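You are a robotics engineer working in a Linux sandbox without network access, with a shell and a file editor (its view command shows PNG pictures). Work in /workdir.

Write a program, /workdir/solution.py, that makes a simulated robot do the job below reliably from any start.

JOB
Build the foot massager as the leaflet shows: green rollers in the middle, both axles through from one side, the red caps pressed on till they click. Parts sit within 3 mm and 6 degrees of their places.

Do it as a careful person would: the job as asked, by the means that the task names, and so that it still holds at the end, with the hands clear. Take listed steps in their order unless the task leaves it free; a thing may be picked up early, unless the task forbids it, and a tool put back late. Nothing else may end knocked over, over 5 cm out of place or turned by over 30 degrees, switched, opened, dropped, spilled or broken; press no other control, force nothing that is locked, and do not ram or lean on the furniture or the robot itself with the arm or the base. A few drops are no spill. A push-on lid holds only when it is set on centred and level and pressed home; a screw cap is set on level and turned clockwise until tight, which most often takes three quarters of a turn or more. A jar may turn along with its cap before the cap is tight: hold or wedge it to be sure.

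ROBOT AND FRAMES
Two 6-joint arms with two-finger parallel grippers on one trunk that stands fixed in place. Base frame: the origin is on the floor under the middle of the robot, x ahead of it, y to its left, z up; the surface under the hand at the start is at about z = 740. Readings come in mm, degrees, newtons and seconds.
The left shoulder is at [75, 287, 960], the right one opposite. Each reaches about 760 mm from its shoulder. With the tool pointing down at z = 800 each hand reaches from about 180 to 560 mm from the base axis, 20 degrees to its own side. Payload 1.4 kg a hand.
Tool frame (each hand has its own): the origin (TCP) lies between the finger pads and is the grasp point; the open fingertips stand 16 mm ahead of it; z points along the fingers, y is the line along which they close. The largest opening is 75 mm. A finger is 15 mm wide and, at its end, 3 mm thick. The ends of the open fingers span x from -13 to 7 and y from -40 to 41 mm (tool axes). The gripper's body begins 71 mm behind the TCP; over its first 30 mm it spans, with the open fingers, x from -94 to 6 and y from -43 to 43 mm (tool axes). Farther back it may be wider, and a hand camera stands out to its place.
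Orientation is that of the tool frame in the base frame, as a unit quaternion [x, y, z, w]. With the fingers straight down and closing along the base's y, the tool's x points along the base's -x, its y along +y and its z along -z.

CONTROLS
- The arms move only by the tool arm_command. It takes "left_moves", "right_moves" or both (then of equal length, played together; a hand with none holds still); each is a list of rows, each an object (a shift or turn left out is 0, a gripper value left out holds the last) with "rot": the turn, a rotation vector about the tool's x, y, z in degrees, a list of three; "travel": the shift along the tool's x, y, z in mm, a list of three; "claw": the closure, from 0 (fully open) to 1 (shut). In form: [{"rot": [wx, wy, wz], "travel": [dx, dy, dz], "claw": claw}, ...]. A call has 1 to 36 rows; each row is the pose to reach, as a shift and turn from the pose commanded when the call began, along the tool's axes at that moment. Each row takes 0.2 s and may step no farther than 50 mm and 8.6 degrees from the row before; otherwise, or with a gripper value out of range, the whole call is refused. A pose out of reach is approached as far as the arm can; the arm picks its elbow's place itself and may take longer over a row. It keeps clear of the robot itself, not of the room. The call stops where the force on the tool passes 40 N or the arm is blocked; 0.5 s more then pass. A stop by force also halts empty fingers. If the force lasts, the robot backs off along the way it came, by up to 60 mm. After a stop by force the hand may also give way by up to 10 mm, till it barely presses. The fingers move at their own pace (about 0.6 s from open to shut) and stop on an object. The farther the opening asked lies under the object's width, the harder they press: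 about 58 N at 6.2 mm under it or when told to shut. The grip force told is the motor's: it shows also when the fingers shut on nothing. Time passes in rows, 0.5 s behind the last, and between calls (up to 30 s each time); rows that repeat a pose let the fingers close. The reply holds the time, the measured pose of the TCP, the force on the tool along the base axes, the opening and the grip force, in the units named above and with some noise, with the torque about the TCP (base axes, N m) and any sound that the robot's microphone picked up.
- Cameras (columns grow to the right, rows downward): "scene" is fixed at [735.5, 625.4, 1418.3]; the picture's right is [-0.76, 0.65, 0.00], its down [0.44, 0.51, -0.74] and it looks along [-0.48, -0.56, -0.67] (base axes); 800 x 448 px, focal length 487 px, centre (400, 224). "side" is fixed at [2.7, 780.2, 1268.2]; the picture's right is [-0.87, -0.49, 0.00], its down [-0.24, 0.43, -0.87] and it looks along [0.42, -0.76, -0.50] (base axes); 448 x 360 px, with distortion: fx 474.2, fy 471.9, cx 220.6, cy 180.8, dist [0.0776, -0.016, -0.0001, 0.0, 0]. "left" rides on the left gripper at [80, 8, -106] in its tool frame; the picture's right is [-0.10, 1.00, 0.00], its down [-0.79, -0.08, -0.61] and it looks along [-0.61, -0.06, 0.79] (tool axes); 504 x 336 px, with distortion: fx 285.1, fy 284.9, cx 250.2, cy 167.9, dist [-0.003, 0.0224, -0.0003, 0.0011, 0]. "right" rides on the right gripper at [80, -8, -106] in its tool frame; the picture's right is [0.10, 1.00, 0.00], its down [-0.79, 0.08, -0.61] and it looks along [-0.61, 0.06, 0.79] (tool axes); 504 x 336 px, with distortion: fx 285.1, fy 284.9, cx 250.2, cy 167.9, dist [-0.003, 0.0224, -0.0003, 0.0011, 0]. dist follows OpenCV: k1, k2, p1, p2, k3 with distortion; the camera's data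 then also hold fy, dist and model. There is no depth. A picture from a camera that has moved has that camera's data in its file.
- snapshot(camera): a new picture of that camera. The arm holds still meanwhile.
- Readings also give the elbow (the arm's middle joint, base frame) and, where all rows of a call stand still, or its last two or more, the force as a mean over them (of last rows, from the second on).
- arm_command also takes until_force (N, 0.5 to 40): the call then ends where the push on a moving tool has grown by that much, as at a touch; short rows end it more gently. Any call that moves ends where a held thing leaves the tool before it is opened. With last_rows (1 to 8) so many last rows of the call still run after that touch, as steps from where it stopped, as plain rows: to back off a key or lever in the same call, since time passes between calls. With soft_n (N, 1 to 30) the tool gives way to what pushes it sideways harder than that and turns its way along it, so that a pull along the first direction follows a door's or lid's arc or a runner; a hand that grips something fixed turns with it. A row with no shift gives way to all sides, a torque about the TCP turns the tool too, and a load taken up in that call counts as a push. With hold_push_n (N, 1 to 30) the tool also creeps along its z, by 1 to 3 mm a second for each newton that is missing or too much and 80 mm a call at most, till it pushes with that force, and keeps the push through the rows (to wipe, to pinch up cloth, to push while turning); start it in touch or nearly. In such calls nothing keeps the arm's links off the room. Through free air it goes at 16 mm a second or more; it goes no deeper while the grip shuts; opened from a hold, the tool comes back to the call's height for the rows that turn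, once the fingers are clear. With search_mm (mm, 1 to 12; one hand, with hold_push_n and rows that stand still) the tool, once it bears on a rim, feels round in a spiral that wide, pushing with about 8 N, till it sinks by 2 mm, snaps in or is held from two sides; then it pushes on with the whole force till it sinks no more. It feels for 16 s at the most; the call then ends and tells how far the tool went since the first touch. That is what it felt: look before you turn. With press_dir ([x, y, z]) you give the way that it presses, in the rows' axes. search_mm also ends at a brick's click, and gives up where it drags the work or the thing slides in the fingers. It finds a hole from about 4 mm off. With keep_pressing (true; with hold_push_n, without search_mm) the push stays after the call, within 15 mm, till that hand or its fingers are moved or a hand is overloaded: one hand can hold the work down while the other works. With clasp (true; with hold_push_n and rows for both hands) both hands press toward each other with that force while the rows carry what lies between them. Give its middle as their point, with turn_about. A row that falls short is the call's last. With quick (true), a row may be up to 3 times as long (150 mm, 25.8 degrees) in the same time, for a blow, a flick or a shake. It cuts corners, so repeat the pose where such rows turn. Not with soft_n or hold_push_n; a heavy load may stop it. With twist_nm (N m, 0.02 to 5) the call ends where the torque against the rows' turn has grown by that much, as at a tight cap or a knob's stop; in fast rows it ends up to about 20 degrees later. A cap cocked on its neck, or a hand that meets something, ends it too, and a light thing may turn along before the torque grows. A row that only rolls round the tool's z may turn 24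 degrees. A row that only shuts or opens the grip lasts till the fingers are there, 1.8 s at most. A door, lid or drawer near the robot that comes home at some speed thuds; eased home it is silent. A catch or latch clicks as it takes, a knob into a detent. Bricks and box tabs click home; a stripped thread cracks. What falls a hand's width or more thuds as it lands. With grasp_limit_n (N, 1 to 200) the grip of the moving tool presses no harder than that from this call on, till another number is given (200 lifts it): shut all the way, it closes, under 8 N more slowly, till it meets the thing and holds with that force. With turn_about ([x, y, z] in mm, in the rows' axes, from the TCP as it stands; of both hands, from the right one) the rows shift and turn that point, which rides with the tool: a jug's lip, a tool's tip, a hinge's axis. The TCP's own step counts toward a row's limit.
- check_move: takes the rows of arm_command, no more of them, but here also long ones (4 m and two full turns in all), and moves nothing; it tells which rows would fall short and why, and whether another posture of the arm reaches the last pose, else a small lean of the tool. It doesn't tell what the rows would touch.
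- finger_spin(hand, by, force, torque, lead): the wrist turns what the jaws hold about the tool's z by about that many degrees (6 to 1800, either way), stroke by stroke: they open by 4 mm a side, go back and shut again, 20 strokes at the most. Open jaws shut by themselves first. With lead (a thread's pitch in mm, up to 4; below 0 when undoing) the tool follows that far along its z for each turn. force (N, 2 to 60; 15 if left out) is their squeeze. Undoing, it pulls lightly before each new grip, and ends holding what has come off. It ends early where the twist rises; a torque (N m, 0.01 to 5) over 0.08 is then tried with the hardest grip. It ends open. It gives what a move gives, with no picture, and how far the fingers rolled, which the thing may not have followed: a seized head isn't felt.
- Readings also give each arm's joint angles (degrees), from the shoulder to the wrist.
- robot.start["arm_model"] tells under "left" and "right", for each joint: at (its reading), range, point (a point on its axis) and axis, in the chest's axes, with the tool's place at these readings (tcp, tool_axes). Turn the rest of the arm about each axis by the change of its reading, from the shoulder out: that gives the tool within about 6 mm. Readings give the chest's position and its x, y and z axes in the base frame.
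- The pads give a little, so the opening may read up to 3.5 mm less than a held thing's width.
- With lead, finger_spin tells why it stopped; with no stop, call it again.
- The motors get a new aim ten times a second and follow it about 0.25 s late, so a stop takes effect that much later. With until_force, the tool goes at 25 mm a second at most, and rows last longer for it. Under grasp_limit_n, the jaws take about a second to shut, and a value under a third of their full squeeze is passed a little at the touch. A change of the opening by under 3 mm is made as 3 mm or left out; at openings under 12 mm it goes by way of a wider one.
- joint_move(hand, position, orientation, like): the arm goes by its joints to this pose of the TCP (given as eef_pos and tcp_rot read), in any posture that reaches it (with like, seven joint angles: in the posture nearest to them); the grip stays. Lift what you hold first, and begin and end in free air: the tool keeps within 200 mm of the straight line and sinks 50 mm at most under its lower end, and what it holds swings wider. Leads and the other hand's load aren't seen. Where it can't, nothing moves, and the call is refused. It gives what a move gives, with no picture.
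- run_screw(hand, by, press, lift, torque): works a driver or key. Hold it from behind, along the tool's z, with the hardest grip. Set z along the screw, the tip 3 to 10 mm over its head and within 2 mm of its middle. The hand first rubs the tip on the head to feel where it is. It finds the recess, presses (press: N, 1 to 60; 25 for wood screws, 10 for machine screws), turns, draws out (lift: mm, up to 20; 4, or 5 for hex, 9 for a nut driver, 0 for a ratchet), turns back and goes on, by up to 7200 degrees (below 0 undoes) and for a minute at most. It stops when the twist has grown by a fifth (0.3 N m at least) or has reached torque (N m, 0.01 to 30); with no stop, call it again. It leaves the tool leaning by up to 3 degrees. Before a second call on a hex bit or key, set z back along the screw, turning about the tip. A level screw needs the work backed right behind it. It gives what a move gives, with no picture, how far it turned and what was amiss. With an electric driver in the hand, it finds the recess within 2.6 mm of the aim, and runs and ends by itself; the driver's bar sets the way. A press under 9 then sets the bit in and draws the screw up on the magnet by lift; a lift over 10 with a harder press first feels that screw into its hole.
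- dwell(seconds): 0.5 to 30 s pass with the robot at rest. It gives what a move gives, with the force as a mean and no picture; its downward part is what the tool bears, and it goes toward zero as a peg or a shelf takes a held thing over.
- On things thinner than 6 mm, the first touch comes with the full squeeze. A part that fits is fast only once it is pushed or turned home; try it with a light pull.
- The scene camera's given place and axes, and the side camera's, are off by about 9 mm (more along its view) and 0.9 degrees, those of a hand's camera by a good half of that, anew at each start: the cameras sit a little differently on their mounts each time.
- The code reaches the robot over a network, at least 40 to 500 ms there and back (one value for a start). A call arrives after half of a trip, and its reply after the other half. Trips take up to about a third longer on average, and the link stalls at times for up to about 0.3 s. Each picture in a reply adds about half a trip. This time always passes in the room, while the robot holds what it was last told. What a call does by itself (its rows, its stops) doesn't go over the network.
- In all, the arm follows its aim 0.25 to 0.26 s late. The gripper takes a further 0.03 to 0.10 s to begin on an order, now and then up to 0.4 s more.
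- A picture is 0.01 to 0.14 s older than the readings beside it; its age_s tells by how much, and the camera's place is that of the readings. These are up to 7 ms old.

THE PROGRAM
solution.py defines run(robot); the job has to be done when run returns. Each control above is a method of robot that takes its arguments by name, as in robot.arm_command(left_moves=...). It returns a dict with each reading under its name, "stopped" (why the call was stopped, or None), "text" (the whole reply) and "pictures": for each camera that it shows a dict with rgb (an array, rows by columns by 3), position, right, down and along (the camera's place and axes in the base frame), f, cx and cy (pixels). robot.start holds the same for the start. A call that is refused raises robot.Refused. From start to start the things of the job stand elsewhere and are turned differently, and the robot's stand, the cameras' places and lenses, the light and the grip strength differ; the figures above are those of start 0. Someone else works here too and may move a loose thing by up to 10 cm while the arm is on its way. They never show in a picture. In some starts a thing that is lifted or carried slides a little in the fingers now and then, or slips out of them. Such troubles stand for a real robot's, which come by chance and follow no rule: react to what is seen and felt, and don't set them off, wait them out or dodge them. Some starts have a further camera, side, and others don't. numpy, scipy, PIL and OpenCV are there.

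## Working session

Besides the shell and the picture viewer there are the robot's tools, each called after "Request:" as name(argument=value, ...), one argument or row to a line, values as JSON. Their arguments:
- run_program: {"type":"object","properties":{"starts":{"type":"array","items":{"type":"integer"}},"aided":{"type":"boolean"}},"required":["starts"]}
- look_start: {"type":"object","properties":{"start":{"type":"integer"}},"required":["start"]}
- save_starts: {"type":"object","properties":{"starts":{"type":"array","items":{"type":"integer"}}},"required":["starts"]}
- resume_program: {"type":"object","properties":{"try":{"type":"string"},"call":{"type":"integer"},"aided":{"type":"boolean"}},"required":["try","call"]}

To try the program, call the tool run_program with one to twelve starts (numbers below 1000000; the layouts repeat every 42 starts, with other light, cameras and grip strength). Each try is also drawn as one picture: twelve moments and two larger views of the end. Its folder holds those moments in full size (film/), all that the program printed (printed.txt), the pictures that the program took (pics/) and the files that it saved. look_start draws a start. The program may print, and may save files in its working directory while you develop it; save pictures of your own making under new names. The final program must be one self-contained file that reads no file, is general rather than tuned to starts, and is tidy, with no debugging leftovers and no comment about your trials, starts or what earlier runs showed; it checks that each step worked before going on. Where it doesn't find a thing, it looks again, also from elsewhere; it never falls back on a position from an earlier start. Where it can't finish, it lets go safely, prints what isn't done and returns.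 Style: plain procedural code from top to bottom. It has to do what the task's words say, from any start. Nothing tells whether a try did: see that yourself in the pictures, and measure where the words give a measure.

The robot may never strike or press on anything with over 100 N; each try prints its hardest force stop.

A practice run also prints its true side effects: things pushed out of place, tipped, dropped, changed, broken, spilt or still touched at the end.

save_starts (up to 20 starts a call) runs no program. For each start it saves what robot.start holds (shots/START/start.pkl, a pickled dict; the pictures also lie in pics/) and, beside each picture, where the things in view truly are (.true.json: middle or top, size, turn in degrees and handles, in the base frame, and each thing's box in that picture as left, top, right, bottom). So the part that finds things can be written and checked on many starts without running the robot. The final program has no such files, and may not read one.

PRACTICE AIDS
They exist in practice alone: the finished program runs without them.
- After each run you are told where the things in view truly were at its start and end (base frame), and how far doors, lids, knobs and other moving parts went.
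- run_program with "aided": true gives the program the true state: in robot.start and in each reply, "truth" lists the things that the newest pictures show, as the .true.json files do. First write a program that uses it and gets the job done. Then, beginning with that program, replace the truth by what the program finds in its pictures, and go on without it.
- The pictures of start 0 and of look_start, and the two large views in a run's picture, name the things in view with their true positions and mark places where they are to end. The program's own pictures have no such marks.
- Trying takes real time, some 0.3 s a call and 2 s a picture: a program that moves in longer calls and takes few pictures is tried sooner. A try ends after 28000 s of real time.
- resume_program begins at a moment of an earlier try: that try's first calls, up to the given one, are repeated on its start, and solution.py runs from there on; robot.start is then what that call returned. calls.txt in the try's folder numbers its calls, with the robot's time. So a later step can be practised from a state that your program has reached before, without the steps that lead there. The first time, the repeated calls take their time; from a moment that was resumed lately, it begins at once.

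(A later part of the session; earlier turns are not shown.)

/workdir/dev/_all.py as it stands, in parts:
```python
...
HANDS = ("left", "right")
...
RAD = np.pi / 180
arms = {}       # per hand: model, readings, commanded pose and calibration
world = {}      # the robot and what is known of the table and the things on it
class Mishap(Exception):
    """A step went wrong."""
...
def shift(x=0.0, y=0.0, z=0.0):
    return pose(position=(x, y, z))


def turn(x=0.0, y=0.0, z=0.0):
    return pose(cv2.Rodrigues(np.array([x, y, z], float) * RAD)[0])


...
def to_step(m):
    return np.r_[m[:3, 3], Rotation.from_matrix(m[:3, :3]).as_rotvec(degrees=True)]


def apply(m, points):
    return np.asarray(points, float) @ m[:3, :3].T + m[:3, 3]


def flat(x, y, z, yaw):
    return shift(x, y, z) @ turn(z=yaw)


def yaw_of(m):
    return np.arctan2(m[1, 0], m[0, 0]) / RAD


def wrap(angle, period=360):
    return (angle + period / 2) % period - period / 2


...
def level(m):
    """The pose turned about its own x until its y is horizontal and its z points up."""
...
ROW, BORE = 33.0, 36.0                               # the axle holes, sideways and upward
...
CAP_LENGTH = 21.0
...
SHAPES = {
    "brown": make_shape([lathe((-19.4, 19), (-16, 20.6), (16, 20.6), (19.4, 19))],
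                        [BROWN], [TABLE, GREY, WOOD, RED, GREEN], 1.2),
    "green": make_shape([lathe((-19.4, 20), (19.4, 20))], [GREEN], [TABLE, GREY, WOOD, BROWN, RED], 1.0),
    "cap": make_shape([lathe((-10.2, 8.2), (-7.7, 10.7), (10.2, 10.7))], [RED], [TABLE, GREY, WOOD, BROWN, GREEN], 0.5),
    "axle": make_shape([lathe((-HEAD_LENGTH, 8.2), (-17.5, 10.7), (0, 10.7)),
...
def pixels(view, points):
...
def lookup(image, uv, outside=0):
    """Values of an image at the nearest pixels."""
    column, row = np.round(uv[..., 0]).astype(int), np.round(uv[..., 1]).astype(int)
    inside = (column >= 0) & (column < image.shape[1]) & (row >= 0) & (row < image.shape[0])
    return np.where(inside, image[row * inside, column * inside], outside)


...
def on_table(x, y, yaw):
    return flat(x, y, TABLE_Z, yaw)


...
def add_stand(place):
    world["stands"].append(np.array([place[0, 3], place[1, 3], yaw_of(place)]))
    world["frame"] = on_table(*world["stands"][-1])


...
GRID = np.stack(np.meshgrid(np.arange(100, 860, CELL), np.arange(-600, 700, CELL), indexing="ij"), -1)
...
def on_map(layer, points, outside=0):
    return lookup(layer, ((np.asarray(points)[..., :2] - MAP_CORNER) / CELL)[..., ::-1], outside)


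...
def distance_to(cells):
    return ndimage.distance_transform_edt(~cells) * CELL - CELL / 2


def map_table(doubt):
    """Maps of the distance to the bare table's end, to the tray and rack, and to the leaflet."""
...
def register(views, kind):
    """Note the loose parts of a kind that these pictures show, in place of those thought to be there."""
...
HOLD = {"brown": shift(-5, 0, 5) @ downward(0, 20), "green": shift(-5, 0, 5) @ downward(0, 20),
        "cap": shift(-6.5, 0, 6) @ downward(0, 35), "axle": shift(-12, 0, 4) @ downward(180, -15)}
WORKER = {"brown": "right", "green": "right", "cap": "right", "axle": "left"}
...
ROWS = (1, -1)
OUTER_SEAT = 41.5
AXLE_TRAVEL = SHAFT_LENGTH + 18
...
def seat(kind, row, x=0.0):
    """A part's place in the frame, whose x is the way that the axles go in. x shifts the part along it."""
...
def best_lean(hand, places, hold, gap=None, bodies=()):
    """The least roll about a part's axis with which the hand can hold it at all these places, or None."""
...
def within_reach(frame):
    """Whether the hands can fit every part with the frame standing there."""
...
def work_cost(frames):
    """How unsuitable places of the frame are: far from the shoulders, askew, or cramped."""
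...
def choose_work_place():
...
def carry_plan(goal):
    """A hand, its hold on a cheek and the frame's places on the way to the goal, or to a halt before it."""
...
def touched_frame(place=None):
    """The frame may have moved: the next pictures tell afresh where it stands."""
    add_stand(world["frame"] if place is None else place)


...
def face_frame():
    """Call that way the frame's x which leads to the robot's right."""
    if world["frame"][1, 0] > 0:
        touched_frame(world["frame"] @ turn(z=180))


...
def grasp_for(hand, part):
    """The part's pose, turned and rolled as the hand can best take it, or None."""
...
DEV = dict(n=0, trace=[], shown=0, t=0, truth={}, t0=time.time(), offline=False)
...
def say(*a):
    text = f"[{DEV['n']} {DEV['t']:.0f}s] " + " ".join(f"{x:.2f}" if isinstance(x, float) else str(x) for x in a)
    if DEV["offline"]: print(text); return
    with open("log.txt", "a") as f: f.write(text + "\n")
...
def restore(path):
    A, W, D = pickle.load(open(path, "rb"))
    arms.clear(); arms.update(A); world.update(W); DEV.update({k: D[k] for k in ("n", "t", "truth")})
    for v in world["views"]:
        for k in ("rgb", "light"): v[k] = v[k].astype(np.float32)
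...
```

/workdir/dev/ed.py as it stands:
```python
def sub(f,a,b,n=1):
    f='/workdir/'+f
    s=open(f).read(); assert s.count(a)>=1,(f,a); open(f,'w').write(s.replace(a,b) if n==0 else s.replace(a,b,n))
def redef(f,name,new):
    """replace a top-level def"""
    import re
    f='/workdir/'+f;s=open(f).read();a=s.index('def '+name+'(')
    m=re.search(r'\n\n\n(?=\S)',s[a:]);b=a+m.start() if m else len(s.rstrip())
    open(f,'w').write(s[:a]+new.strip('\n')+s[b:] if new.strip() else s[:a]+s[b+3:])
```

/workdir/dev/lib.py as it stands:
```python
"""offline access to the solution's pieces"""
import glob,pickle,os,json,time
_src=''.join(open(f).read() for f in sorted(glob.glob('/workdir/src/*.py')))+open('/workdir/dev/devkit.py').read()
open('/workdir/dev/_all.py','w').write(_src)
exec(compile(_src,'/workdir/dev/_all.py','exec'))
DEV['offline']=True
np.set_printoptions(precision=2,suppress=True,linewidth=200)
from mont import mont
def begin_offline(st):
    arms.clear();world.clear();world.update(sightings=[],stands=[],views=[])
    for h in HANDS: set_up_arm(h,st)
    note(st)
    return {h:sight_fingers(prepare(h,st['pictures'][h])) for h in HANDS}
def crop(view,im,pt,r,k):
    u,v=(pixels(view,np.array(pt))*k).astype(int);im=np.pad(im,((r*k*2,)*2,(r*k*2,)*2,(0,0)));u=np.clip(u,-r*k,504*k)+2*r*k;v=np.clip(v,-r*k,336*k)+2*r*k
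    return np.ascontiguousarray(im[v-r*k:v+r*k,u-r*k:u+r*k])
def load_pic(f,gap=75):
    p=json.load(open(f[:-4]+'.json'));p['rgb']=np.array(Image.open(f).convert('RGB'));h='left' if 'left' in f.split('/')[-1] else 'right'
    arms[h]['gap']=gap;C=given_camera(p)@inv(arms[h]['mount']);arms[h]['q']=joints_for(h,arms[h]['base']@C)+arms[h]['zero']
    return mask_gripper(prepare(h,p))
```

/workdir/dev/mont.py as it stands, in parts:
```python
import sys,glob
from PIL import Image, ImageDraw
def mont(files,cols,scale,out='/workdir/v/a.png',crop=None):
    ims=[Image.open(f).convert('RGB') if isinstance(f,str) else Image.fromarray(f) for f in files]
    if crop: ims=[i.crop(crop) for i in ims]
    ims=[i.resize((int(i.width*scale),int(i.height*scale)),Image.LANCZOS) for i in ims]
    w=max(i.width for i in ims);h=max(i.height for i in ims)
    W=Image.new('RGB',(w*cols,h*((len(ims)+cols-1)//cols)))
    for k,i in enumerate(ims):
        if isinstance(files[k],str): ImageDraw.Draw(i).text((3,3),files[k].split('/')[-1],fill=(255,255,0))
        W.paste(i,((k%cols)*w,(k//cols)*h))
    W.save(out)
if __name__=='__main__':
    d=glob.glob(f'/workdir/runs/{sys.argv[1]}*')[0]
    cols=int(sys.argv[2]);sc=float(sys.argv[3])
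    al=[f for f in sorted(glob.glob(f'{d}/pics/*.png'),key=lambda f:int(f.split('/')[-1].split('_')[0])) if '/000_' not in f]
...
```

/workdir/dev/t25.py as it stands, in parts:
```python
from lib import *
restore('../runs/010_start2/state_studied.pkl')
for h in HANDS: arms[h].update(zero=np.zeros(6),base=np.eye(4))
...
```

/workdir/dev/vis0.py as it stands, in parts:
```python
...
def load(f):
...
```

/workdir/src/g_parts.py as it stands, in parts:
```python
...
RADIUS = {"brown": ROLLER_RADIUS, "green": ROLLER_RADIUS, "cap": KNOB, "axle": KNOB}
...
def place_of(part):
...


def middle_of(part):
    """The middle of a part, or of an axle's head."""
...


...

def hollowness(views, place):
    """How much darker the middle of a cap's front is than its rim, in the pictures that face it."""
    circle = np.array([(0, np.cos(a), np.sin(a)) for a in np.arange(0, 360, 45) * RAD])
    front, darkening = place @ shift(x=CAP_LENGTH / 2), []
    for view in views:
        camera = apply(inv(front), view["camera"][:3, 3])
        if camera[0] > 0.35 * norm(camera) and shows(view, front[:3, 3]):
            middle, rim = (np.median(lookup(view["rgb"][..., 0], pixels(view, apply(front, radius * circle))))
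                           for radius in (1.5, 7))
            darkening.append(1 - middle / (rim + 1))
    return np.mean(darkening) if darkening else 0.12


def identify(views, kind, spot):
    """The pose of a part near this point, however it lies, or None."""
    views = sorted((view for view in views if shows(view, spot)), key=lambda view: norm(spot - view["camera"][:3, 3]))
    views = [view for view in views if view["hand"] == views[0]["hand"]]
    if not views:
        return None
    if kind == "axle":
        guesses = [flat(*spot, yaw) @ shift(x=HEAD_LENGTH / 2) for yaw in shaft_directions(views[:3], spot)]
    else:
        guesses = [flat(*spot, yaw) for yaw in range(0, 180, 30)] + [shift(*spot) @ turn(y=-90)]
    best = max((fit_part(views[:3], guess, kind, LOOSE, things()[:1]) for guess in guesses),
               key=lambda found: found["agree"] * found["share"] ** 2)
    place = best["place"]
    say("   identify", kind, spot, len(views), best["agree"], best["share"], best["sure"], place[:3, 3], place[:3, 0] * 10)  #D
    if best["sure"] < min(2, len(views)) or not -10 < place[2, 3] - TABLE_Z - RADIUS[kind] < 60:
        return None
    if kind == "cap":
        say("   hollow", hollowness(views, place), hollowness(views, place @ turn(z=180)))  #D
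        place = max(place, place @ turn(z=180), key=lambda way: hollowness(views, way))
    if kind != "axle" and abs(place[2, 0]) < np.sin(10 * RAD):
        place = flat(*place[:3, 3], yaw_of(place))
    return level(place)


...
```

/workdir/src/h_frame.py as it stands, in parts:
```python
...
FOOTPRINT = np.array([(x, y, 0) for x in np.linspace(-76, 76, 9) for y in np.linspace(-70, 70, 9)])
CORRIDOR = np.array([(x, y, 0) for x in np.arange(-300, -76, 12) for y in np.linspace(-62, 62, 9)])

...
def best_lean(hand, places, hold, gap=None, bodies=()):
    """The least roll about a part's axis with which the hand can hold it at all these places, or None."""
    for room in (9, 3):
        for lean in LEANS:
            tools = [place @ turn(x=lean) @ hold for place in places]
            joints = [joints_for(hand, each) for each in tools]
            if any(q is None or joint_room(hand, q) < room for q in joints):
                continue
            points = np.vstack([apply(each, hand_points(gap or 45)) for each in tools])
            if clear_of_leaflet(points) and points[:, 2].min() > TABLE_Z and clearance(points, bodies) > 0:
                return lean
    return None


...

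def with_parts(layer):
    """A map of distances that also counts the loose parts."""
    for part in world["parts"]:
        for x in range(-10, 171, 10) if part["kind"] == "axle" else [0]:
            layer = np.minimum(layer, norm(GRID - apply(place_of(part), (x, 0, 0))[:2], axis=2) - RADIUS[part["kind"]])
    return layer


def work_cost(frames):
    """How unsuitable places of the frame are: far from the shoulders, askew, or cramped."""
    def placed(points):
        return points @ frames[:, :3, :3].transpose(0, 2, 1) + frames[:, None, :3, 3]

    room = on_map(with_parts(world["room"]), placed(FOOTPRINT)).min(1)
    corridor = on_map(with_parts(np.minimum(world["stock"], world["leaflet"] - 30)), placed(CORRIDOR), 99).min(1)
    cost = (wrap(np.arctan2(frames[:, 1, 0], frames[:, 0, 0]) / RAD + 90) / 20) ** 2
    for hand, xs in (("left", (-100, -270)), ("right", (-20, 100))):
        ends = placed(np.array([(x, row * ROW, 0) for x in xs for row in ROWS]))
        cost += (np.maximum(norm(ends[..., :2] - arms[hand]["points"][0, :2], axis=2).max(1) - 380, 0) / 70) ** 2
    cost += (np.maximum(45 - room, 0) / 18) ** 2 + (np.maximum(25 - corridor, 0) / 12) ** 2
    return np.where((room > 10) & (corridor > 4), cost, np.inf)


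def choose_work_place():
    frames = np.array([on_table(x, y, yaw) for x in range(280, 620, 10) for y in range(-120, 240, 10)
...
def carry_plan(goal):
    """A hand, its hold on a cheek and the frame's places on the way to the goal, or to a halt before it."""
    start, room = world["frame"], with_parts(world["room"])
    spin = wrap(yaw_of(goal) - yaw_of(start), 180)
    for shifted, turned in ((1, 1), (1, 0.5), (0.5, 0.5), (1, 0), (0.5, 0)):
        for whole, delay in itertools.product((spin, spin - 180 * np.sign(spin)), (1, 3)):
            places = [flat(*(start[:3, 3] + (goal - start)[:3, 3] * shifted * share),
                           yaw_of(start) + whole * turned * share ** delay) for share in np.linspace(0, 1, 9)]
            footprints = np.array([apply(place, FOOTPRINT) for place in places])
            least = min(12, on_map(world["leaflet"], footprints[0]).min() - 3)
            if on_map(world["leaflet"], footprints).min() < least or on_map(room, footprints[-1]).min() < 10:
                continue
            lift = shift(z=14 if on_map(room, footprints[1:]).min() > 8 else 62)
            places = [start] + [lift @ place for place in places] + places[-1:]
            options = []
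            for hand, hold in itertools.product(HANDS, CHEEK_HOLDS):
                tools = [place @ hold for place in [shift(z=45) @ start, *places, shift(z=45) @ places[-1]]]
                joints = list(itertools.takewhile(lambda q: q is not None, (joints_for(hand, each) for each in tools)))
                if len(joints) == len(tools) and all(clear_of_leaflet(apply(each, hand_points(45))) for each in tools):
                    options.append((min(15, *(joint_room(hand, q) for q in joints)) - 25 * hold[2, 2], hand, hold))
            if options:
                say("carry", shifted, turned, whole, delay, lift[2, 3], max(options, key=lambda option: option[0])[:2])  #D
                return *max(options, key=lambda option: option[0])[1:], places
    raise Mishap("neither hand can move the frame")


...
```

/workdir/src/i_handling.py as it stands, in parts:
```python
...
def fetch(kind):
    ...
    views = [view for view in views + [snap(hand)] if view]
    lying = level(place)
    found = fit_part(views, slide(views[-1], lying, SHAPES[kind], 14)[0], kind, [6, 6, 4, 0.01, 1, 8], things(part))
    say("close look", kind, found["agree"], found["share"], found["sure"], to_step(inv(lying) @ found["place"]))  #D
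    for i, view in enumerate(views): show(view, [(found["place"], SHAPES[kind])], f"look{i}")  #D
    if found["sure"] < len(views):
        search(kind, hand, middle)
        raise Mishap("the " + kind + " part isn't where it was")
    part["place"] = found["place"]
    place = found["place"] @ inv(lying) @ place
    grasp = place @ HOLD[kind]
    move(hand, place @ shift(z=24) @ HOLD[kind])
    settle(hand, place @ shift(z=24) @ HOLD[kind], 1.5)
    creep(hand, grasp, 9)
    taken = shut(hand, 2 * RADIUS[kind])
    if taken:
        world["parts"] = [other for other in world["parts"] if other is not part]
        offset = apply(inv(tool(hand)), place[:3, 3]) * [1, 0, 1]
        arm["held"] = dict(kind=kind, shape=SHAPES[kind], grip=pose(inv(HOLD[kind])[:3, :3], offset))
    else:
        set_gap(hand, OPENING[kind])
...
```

View /workdir/v/a.png

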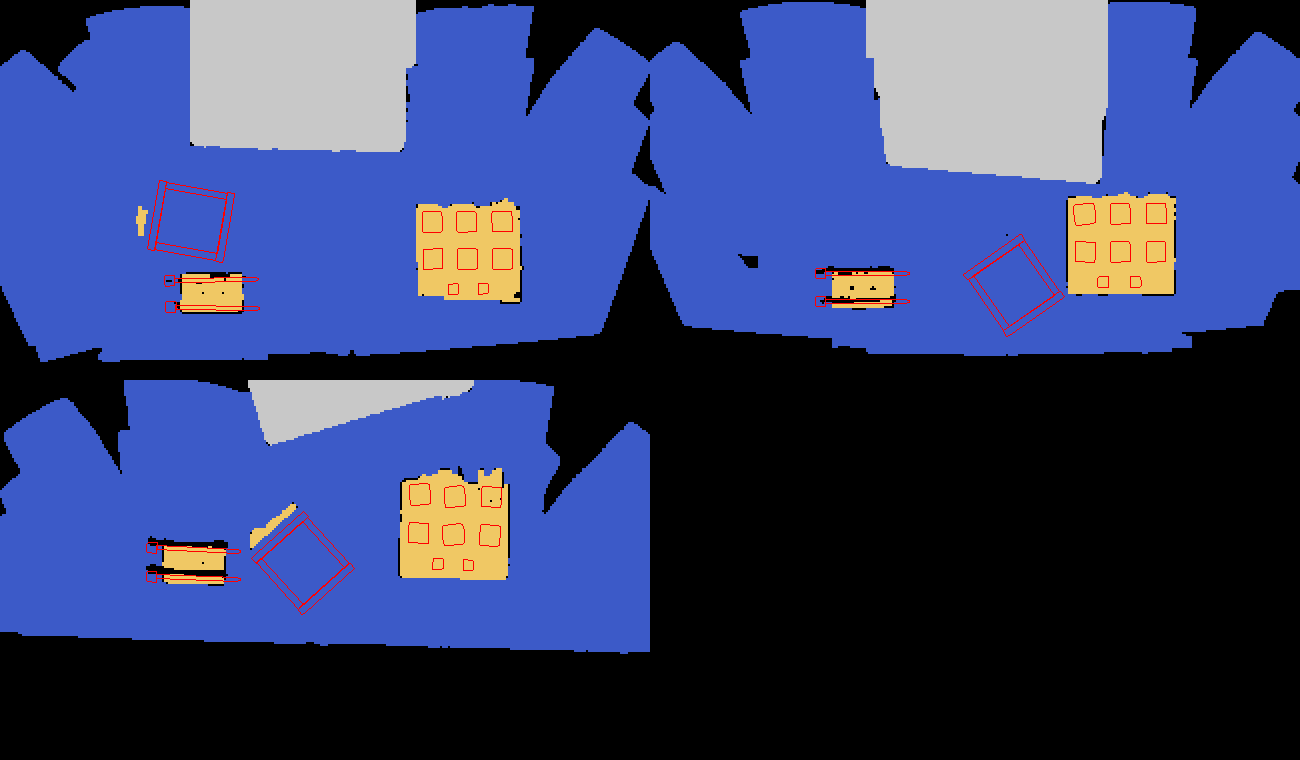

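```bash
cd /workdir/dev && cat > t29.py <<'E'
from lib import *
restore(f'../runs/010_start20/state_studied.pkl');world['parts']=[]
world['views']=[v for i,v in enumerate(world['views']) if i not in (16,19,20)]
map_table(0)
DEV['offline']=True
for k in SHAPES: register(world['views'],k)
frames = np.array([on_table(x, y, yaw) for x in range(280, 620, 10) for y in range(-120, 240, 10) for yaw in range(-140, -39, 10)])
cost = work_cost(frames);print(np.isfinite(cost).sum())
jobs = [("brown", OUTER_SEAT, -OUTER_SEAT, 14), ("axle", -AXLE_TRAVEL - 10, 10, 24), ("cap", 40, -10, 16)]
for i in np.argsort(cost)[:60:4]:
    f=frames[i]
    print('R',f[:2,3],round(yaw_of(f)),round(cost[i],1),[best_lean(WORKER[kind], [f @ seat(kind, row, x) for x in (first, last)], HOLD[kind]) for (kind, first, last, most), row in itertools.product(jobs, ROWS)])
E
OMP_NUM_THREADS=1 python3 t29.py | grep -v '^\['
```

```text
193
R [450.  70.] -60 15.1 [-16, 0, None, None, -16, 0]
R [460.  90.] -50 18.6 [-24, -8, None, None, -32, -16]
R [580.  10.] -100 27.4 [None, -24, 32, 24, -8, 0]
R [600.  20.] -90 28.3 [None, -24, 24, 8, -24, -8]
R [610.  20.] -90 29.0 [None, -32, 24, 8, -24, -8]
R [600.  40.] -90 29.2 [None, -32, 24, 8, -24, -8]
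R [610.  40.] -90 29.8 [None, -32, 32, 8, -24, -8]
R [560.  70.] -110 30.2 [None, None, None, None, 0, 0]
R [580.  80.] -100 30.5 [None, None, None, 24, -16, 0]
R [600.  70.] -90 30.9 [None, -32, 24, 8, -24, -8]
R [550.  60.] -110 31.0 [None, None, None, 32, 0, 0]
R [590.  60.] -100 31.2 [None, None, None, 24, -16, 0]
R [580.  90.] -100 31.7 [None, None, None, 24, -16, 0]
R [590.  90.] -100 32.0 [None, None, None, 32, -16, 0]
R [570.  80.] -110 32.0 [None, None, None, None, 0, 0]
```

```bash
cd /workdir/dev && python3 - <<'E'
from ed import *
sub('src/h_frame.py','''np.arange(-300, -76, 12) for y in np.linspace(-62, 62, 9)])''','''np.arange(-280, -76, 12) for y in np.linspace(-53, 53, 9)])''')
redef('src/h_frame.py','with_parts','''
def obstacles():
    """A map of the distance to the tray, the rack, the leaflet and the loose parts."""
    layer = np.minimum(world["stock"], world["leaflet"] - 10)
    for part in world["parts"]:
        shaft = [(apply(place_of(part), (x, 0, 0)), 4) for x in range(0, 171, 8) if part["kind"] == "axle"]
        for point, radius in [(middle_of(part), 1.2 * RADIUS[part["kind"]])] + shaft:
            layer = np.minimum(layer, norm(GRID - point[:2], axis=2) - radius)
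    return layer
''')
redef('src/h_frame.py','work_cost','''
def work_cost(frames):
    """How unsuitable places of the frame are: far from the shoulders, askew, or cramped."""
    def placed(points):
        return points @ frames[:, :3, :3].transpose(0, 2, 1) + frames[:, None, :3, 3]

    layer = obstacles()
    rim = on_map(world["room"], placed(0.8 * FOOTPRINT)).min(1)
    room, corridor = (on_map(layer, placed(points), 99).min(1) for points in (FOOTPRINT, CORRIDOR))
    cost = (wrap(np.arctan2(frames[:, 1, 0], frames[:, 0, 0]) / RAD + 95) / 20) ** 2
    for hand, xs in (("left", (-100, -270)), ("right", (-20, 100))):
        ends = placed(np.array([(x, row * ROW, 0) for x in xs for row in ROWS]))
        cost += (np.maximum(norm(ends[..., :2] - arms[hand]["points"][0, :2], axis=2).max(1) - 380, 0) / 70) ** 2
    cost += sum((np.maximum(ample - have, 0) / 15) ** 2 for ample, have in ((50, rim), (35, room), (28, corridor)))
    return np.where((rim > 5) & (room > 6) & (corridor > 4), cost, np.inf)
''')
sub('src/h_frame.py','range(-140, -39, 10)','range(-130, -69, 5)')
sub('src/h_frame.py','''world["frame"], with_parts(world["room"])''','''world["frame"], obstacles()''')
sub('src/h_frame.py','''on_map(room, footprints[-1]).min() < 10:''','''on_map(room, footprints[-1]).min() < 6:''')
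sub('src/h_frame.py','''                continue
            lift =''','''                continue
            if on_map(world["room"], apply(places[-1], 0.8 * FOOTPRINT)).min() < 5:
                continue
            lift =''')
sub('src/h_frame.py',"key=lambda option: option[0])[:2])  #D","key=lambda option: option[0])[:2], max(options, key=lambda option: option[0])[2][:3, 2])  #D")
redef('src/g_parts.py','hollowness','''
def hollow(view, face):
    """Whether the end face of a cap, which looks along this pose's x, has a hole in it."""
    circle = np.array([(0, np.cos(a), np.sin(a)) for a in np.arange(0, 360, 30) * RAD])
    middle, rim = (np.median(lookup(view["rgb"][..., 0], pixels(view, apply(face, radius * circle))))
                   for radius in (1.5, 7))
    say("   hollow", middle, rim)  #D
    return middle < 0.7 * rim
''')
sub('src/g_parts.py','''    if kind == "cap":
        say("   hollow", hollowness(views, place), hollowness(views, place @ turn(z=180)))  #D
        place = max(place, place @ turn(z=180), key=lambda way: hollowness(views, way))
''','''    if kind == "cap" and place[1, 0] < 0:
        place = place @ turn(z=180)
''')
sub('src/i_handling.py','''    part["place"] = found["place"]
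''','''    part["place"] = found["place"]
    if kind == "cap" and hollow(views[-1], found["place"] @ turn(z=180) @ shift(x=CAP_LENGTH / 2)):
        part["place"] = found["place"] @ turn(z=180)
        raise Mishap("the cap lies the other way round")
''')
E
cat ../tab.py | head -30; python3 - <<'E'
import json,glob
for f in glob.glob('/workdir/shots/0/*/*scene*.true.json')+glob.glob('/workdir/shots/0/*scene*.true.json'): print(f,open(f).read()[:600])
E
```

```text
import json,glob,pickle
for s in range(45):
    T={}
    for f in glob.glob(f'shots/{s}/pics/*.true.json'):
        for t in json.load(open(f))['things']:
            T[(t['name'],tuple(t['centre']))]=t
    d=pickle.load(open(f'shots/{s}/start.pkl','rb'))
    g=lambda n:sorted([tuple(int(x) for x in t['centre'][:2]) for (k,c),t in T.items() if k==n])
    fr=[t for (k,c),t in T.items() if k=='massager frame']
    lf=[t for (k,c),t in T.items() if k=='leaflet']
    print(s,'F',[(t['centre'],t['yaw']) for t in fr],'ax',g('steel axle'),'cap',g('axle cap'),'G',g('studded roller'),'L',[(t['centre'][:2],t['yaw']) for t in lf],'side' in d['pictures'], set(t['name'] for t in T.values())-{'massager frame','leaflet','steel axle','axle cap','studded roller','ribbed roller'} or '')
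/workdir/shots/0/pics/000_scene.true.json {"time_s": 0.0, "things": [{"name": "massager frame", "centre": [426.0, 309.0, 767.0], "size": [152.0, 140.0, 54.0], "yaw": 79.0, "tilt": 0, "foot_top_z": [740.0, 794.0], "box": [369, 287, 498, 414]}, {"name": "ribbed roller", "centre": [426.0, -170.0, 772.0], "size": [44.0, 44.0, 39.0], "yaw": 65.0, "tilt": 90, "foot_top_z": [750.0, 794.0], "box": [265, 182, 292, 208]}, {"name": "studded roller", "centre": [426.0, -310.0, 772.0], "size": [44.0, 44.0, 39.0], "yaw": -96.0, "tilt": 90, "foot_top_z": [750.0, 794.0], "box": [237, 154, 260, 177]}, {"name": "ribbed roller", "centre": [351.0, -240.0,
```

```bash
cd /workdir/dev && cat > t30.py <<'E'
from lib import *
import sys
restore(f'../runs/010_start2/state_studied.pkl')
for h in HANDS: arms[h].update(zero=np.zeros(6),base=np.eye(4))
LOG=[]
def say(*a): LOG.append(' '.join(f'{x:.1f}' if isinstance(x,float) else str(x) for x in a))
def rect(p,hx,hy):
    l=apply(inv(p),np.dstack([GRID,np.full(GRID.shape[:2],740.)]));return (abs(l[...,0])<hx)&(abs(l[...,1])<hy)
for s in map(int,sys.argv[1:]) if sys.argv[1:] else range(42):
    T={}
    for f in glob.glob(f'../shots/{s}/pics/*.true.json'):
        for t in json.load(open(f))['things']: T[(t['name'],tuple(t['centre']))]=t
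    g=lambda n:[t for (k,c),t in T.items() if k==n]
    ax=min(t['centre'] for t in g('steel axle'));dx,dy=round((ax[0]-254)/50)*50,ax[1]-271
    stock=rect(on_table(281+dx,272+dy,0),42,62)|rect(on_table(360+dx,-240+dy,0),102,105)
    leaf=np.zeros_like(stock)
    for t in g('leaflet'): leaf=np.cumsum(rect(on_table(*t['centre'][:2],t['yaw']),212,98),0)>0
    world.update(stock=distance_to(stock),leaflet=distance_to(leaf) if leaf.any() else np.full(leaf.shape,500.),room=distance_to(stock|leaf|(GRID[...,0]<140+dx)))
    F=g('massager frame')[0];world['stands']=[];add_stand(on_table(*F['centre'][:2],F['yaw']))
    world['parts']=[dict(kind='axle',place=flat(x+dx,345+dy,760,-90)) for x in (254,308)]+[dict(kind='cap',place=flat(*t['centre'],t['yaw'] if abs(t['yaw']-90)<60 else 90)) for t in g('axle cap')]+[dict(kind='brown',place=flat(x+dx,y+dy,772,90)) for x in (351,426) for y in (-170,-240,-310)]
    LOG.clear()
    try:
        goal=choose_work_place()
        for i in range(5):
            face_frame();now,best=work_cost(np.array([world['frame'],goal]))
            if now<best+1.5 and within_reach(world['frame']): break
            hand,hold,places=carry_plan(goal);touched_frame(places[-1])
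    except Mishap as e: LOG.append('FAIL '+str(e))
    G=[grasp_for(WORKER[p['kind']],p) for p in world['parts']]
    print(s,(dx,int(dy)),' | '.join(LOG).replace('np.float64',''),[None if p is None else round(to_step(inv(level(p))@p)[3]) for p in G],[(t['centre'][2],t['yaw']) for t in g('axle cap') if t['yaw']!=90 or t['centre'][2]!=761])
E
OMP_NUM_THREADS=1 python3 t30.py
```

```text
[106 169s] work place [340. -10.] -105.00 1.22 1.22
[106 169s] carry 1 1 -4.00 1 62.00 (np.float64(40.0), 'left') [ 0.  0. -1.]
0 (0, 0)  [0, 0, 0, 0, 0, 0, 0, 0, 0, 0] []
[106 169s] work place [360. -50.] -115.00 2.99 2.97
[106 169s] carry 1 1 18.00 1 14.00 (np.float64(39.148145657226706), 'left') [ 0.    0.26 -0.97]
1 (50, -50)  [0, 0, 0, 8, 0, 0, 0, 0, 0, 0] []
[106 169s] work place [340. -10.] -105.00 1.22 1.22
[106 169s] carry 1 1 40.00 1 62.00 (np.float64(40.0), 'left') [ 0.  0. -1.]
2 (0, 0)  [0, 0, 0, 0, 0, 0, 0, 0, 0, 0] []
[106 169s] work place [420.  40.] -110.00 7.88 4.59
[106 169s] carry 1 1 52.00 1 14.00 (np.float64(39.148145657226706), 'left') [ 0.    0.26 -0.97]
3 (100, 50)  [0, 0, 0, 0, 0, 0, 0, 0, 0, 0] [(760.0, -52.0)]
[106 169s] work place [420. -60.] -110.00 6.13 3.08
[106 169s] carry 1 1 -72.00 1 14.00 (np.float64(39.148145657226706), 'left') [ 0.    0.26 -0.97]
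4 (100, -50)  [0, 0, 0, 0, 0, 0, 0, 0, 0, 0] []
[106 169s] work place [300. 120.] -70.00 7.08 7.08
[106 169s] carry 1 1 15.00 1 14.00 (np.float64(40.0), 'left') [ 0.  0. -1.]
5 (50, 150)  [0, 0, 0, 0, 0, 0, 0, 0, 0, 0] []
[106 169s] work place [370.  40.] -110.00 4.17 3.67
[106 169s] carry 1 1 -81.00 1 14.00 (np.float64(40.0), 'left') [ 0.  0. -1.]
6 (50, 50)  [0, 0, 0, 0, 0, 0, 0, 0, 0, 0] []
[106 169s] work place [420.  40.] -110.00 7.88 4.59
[106 169s] carry 1 1 -29.00 1 14.00 (np.float64(40.0), 'left') [ 0.  0. -1.]
7 (100, 50)  [0, 0, 0, 0, 0, 0, 0, 0, 0, 0] [(759.0, -91.0)]
[106 169s] work place [360. -50.] -115.00 2.99 2.97
[106 169s] carry 1 1 58.00 1 62.00 (np.float64(39.148145657226706), 'left') [ 0.    0.26 -0.97]
8 (50, -50)  [0, 0, 0, 8, 0, 0, 0, 0, 0, 0] [(759.0, -176.0)]
[106 169s] work place [370.  90.] -110.00 6.16 5.14
[106 169s] carry 1 1 -7.00 1 14.00 (np.float64(40.0), 'left') [ 0.  0. -1.]
9 (50, 100)  [0, 0, 0, 0, 0, 0, 0, 0, 0, 0] [(759.0, -89.0)]
[106 169s] work place [470. -60.] -110.00 10.49 4.36
[106 169s] carry 1 1 -6.00 1 14.00 (np.float64(39.148145657226706), 'right') [ 0.    0.26 -0.97]
10 (150, -50)  [0, 0, 0, 0, 0, 0, 0, -8, -8, -8] []
[106 169s] work place [470. -60.] -110.00 10.49 4.36
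[106 169s] carry 1 1 82.00 1 14.00 (np.float64(31.03724302192887), 'left') [ 0.   -0.5  -0.87]
11 (150, -50)  [0, 0, 0, 0, 0, 0, 0, -8, -8, -8] []
[106 169s] work place [460.  40.] -110.00 13.18 6.17
[106 169s] carry 1 1 43.00 1 14.00 (np.float64(39.148145657226706), 'left') [ 0.    0.26 -0.97]
12 (150, 50)  [0, 0, 0, 0, 0, 0, 0, -16, -8, -8] []
[106 169s] work place [460.  40.] -110.00 13.18 6.17
[106 169s] carry 1 1 -20.00 1 14.00 (np.float64(39.148145657226706), 'left') [ 0.    0.26 -0.97]
13 (150, 50)  [0, 0, 0, 0, 0, 0, 0, -16, -8, -8] []
[106 169s] work place [470. -60.] -110.00 10.49 4.36
[106 169s] carry 1 1 -2.00 1 14.00 (np.float64(39.148145657226706), 'right') [ 0.    0.26 -0.97]
14 (150, -50)  [0, 0, 0, 0, 0, 0, 0, -8, -8, -8] [(759.0, -80.0)]
[106 169s] work place [370.  40.] -110.00 4.17 3.67
[106 169s] carry 1 1 37.00 1 14.00 (np.float64(40.0), 'left') [ 0.  0. -1.]
15 (50, 50)  [0, 0, 0, 0, 0, 0, 0, 0, 0, 0] [(759.0, -85.0)]
[106 169s] work place [470. -10.] -110.00 11.22 4.97
[106 169s] carry 1 1 47.00 1 14.00 (np.float64(36.65063509461096), 'left') [ 0.    0.5  -0.87]
16 (150, 0)  [0, 0, 0, 0, 0, 0, 0, -8, -8, -8] []
[106 169s] work place [300. 120.] -70.00 7.08 7.08
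[106 169s] carry 1 1 -48.00 1 14.00 (np.float64(40.0), 'left') [ 0.  0. -1.]
17 (50, 150)  [0, 0, 0, 0, 0, 0, 0, 0, 0, 0] []
[106 169s] work place [370. -10.] -110.00 3.00 3.00
[106 169s] carry 1 1 39.00 1 14.00 (np.float64(40.0), 'right') [ 0.  0. -1.]
18 (50, 0)  [0, 0, 0, 0, 0, 0, 0, 0, 0, 0] []
[106 169s] work place [360. -50.] -115.00 2.99 2.97
[106 169s] carry 1 1 -60.00 1 14.00 (np.float64(40.0), 'left') [ 0.  0. -1.]
19 (50, -50)  [0, 0, 0, 8, 0, 0, 0, 0, 0, 0] []
[106 169s] work place [420.  40.] -80.00 12.23 8.54
[106 169s] carry 1 1 56.00 1 14.00 (np.float64(39.148145657226706), 'left') [ 0.    0.26 -0.97]
20 (200, 50)  [0, 0, 0, 0, -8, 0, 0, -24, -24, -16] []
[106 169s] work place [370. -10.] -110.00 3.00 3.00
[106 169s] carry 1 1 87.00 1 14.00 (np.float64(39.148145657226706), 'left') [ 0.   -0.26 -0.97]
21 (50, 0)  [0, 0, 0, 0, 0, 0, 0, 0, 0, 0] [(759.0, -84.0)]
[106 169s] work place [400. 120.] -70.00 11.05 11.05
[106 169s] carry 1 1 -58.00 1 62.00 (np.float64(40.0), 'left') [ 0.  0. -1.]
22 (150, 150)  [0, 8, 0, 0, -8, 0, 0, -24, -16, -8] []
[106 169s] work place [470. -10.] -110.00 11.22 4.97
[106 169s] carry 1 1 -18.00 1 14.00 (np.float64(36.65063509461096), 'left') [ 0.    0.5  -0.87]
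23 (150, 0)  [0, 0, 0, 0, 0, 0, 0, -8, -8, -8] []
[106 169s] work place [330.  90.] -110.00 3.87 3.87
[106 169s] carry 1 1 -15.00 1 14.00 (np.float64(40.0), 'left') [ 0.  0. -1.]
24 (0, 100)  [0, 0, 0, 0, 0, 0, 0, 0, 0, 0] []
[106 169s] work place [360. -50.] -115.00 2.99 2.97
[106 169s] carry 1 1 -30.00 1 14.00 (np.float64(40.0), 'left') [ 0.  0. -1.]
25 (50, -50)  [0, 0, 0, 8, 0, 0, 0, 0, 0, 0] []
[106 169s] work place [330.  90.] -110.00 3.87 3.87
[106 169s] carry 1 1 82.00 1 14.00 (np.float64(40.0), 'left') [ 0. -0. -1.]
26 (0, 100)  [0, 0, 0, 0, 0, 0, 0, 0, 0, 0] []
[106 169s] work place [330.  40.] -110.00 2.16 2.16
[106 169s] carry 1 1 78.00 1 14.00 (np.float64(40.0), 'left') [ 0. -0. -1.]
27 (0, 50)  [0, 0, 0, 0, 0, 0, 0, 0, 0, 0] []
[106 169s] work place [370. -10.] -110.00 3.00 3.00
[106 169s] carry 1 1 -10.00 1 14.00 (np.float64(39.148145657226706), 'left') [ 0.    0.26 -0.97]
28 (50, 0)  [0, 0, 0, 8, 0, 0, 0, 0, 0, 0] [(759.0, 173.0)]
[106 169s] work place [320.  70.] -80.00 9.55 6.36
[106 169s] carry 1 1 46.00 1 14.00 (np.float64(40.0), 'left') [ 0.  0. -1.]
29 (100, 100)  [0, 0, 0, 0, 0, 0, 0, -8, 0, 0] [(759.0, -85.0)]
[106 169s] work place [470. -60.] -110.00 10.49 4.36
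[106 169s] carry 1 1 29.00 1 14.00 (np.float64(31.037243021928692), 'left') [ 0.    0.5  -0.87]
30 (150, -50)  [0, 0, 0, 0, 0, 0, 0, -8, -8, -8] []
[106 169s] work place [320.  70.] -80.00 9.55 6.36
[106 169s] carry 1 1 -68.00 1 62.00 (np.float64(40.0), 'left') [ 0.  0. -1.]
31 (100, 100)  [0, 0, 0, 0, 0, 0, 0, -8, 0, 0] []
[106 169s] work place [370.  90.] -110.00 6.48 5.14
[106 169s] carry 1 1 83.00 1 14.00 (np.float64(40.0), 'left') [ 0. -0. -1.]
32 (50, 100)  [0, 0, 0, 0, 0, 0, 0, 0, 0, 0] [(759.0, -118.0)]
[106 169s] work place [420. -10.] -110.00 6.37 3.58
[106 169s] carry 1 1 -87.00 1 14.00 (np.float64(39.148145657226706), 'right') [ 0.    0.26 -0.97]
33 (100, 0)  [0, 0, 0, 0, 0, 0, 0, 0, 0, 0] []
[106 169s] work place [350. -40.] -105.00 1.18 1.18
[106 169s] carry 1 1 55.00 1 14.00 (np.float64(40.0), 'left') [ 0.  0. -1.]
34 (0, -50)  [0, 0, 0, 0, 0, 0, 0, 0, 0, 0] []
[106 169s] work place [470. -10.] -110.00 11.22 4.97
[106 169s] carry 1 1 30.00 1 14.00 (np.float64(37.081519097986366), 'right') [ 0.    0.26 -0.97]
35 (150, 0)  [0, 0, 0, 0, 0, 0, 0, -8, -8, -8] []
[106 169s] work place [370.  40.] -110.00 4.17 3.67
[106 169s] carry 1 1 55.00 1 14.00 (np.float64(40.0), 'left') [ 0.  0. -1.]
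36 (50, 50)  [0, 0, 0, 0, 0, 0, 0, 0, 0, 0] []
[106 169s] work place [370.  90.] -110.00 6.16 5.14
[106 169s] carry 1 1 -28.00 1 14.00 (np.float64(39.148145657226706), 'left') [ 0.    0.26 -0.97]
37 (50, 100)  [0, 0, 0, 0, 0, 0, 0, 0, 0, 0] []
[106 169s] work place [320.  70.] -80.00 9.55 6.36
[106 169s] carry 1 1 -75.00 1 14.00 (np.float64(40.0), 'left') [ 0.  0. -1.]
38 (100, 100)  [0, 0, 0, 0, 0, 0, 0, -8, 0, 0] []
[106 169s] work place [370. -10.] -110.00 3.00 3.00
[106 169s] carry 1 1 88.00 1 14.00 (np.float64(40.0), 'left') [ 0. -0. -1.]
39 (50, 0)  [0, 0, 0, 0, 0, 0, 0, 0, 0, 0] []
[106 169s] work place [370.  90.] -110.00 6.16 5.14
[106 169s] carry 1 1 -17.00 1 62.00 (np.float64(40.0), 'left') [ 0.  0. -1.]
40 (50, 100)  [0, 0, 0, 0, 0, 0, 0, 0, 0, 0] []
[106 169s] work place [470. -10.] -110.00 11.22 4.97
[106 169s] carry 1 1 2.00 1 14.00 (np.float64(36.65063509461096), 'right') [ 0.    0.5  -0.87]
41 (150, 0)  [0, 0, 0, 0, 0, 0, 0, -8, -8, -8] []
```

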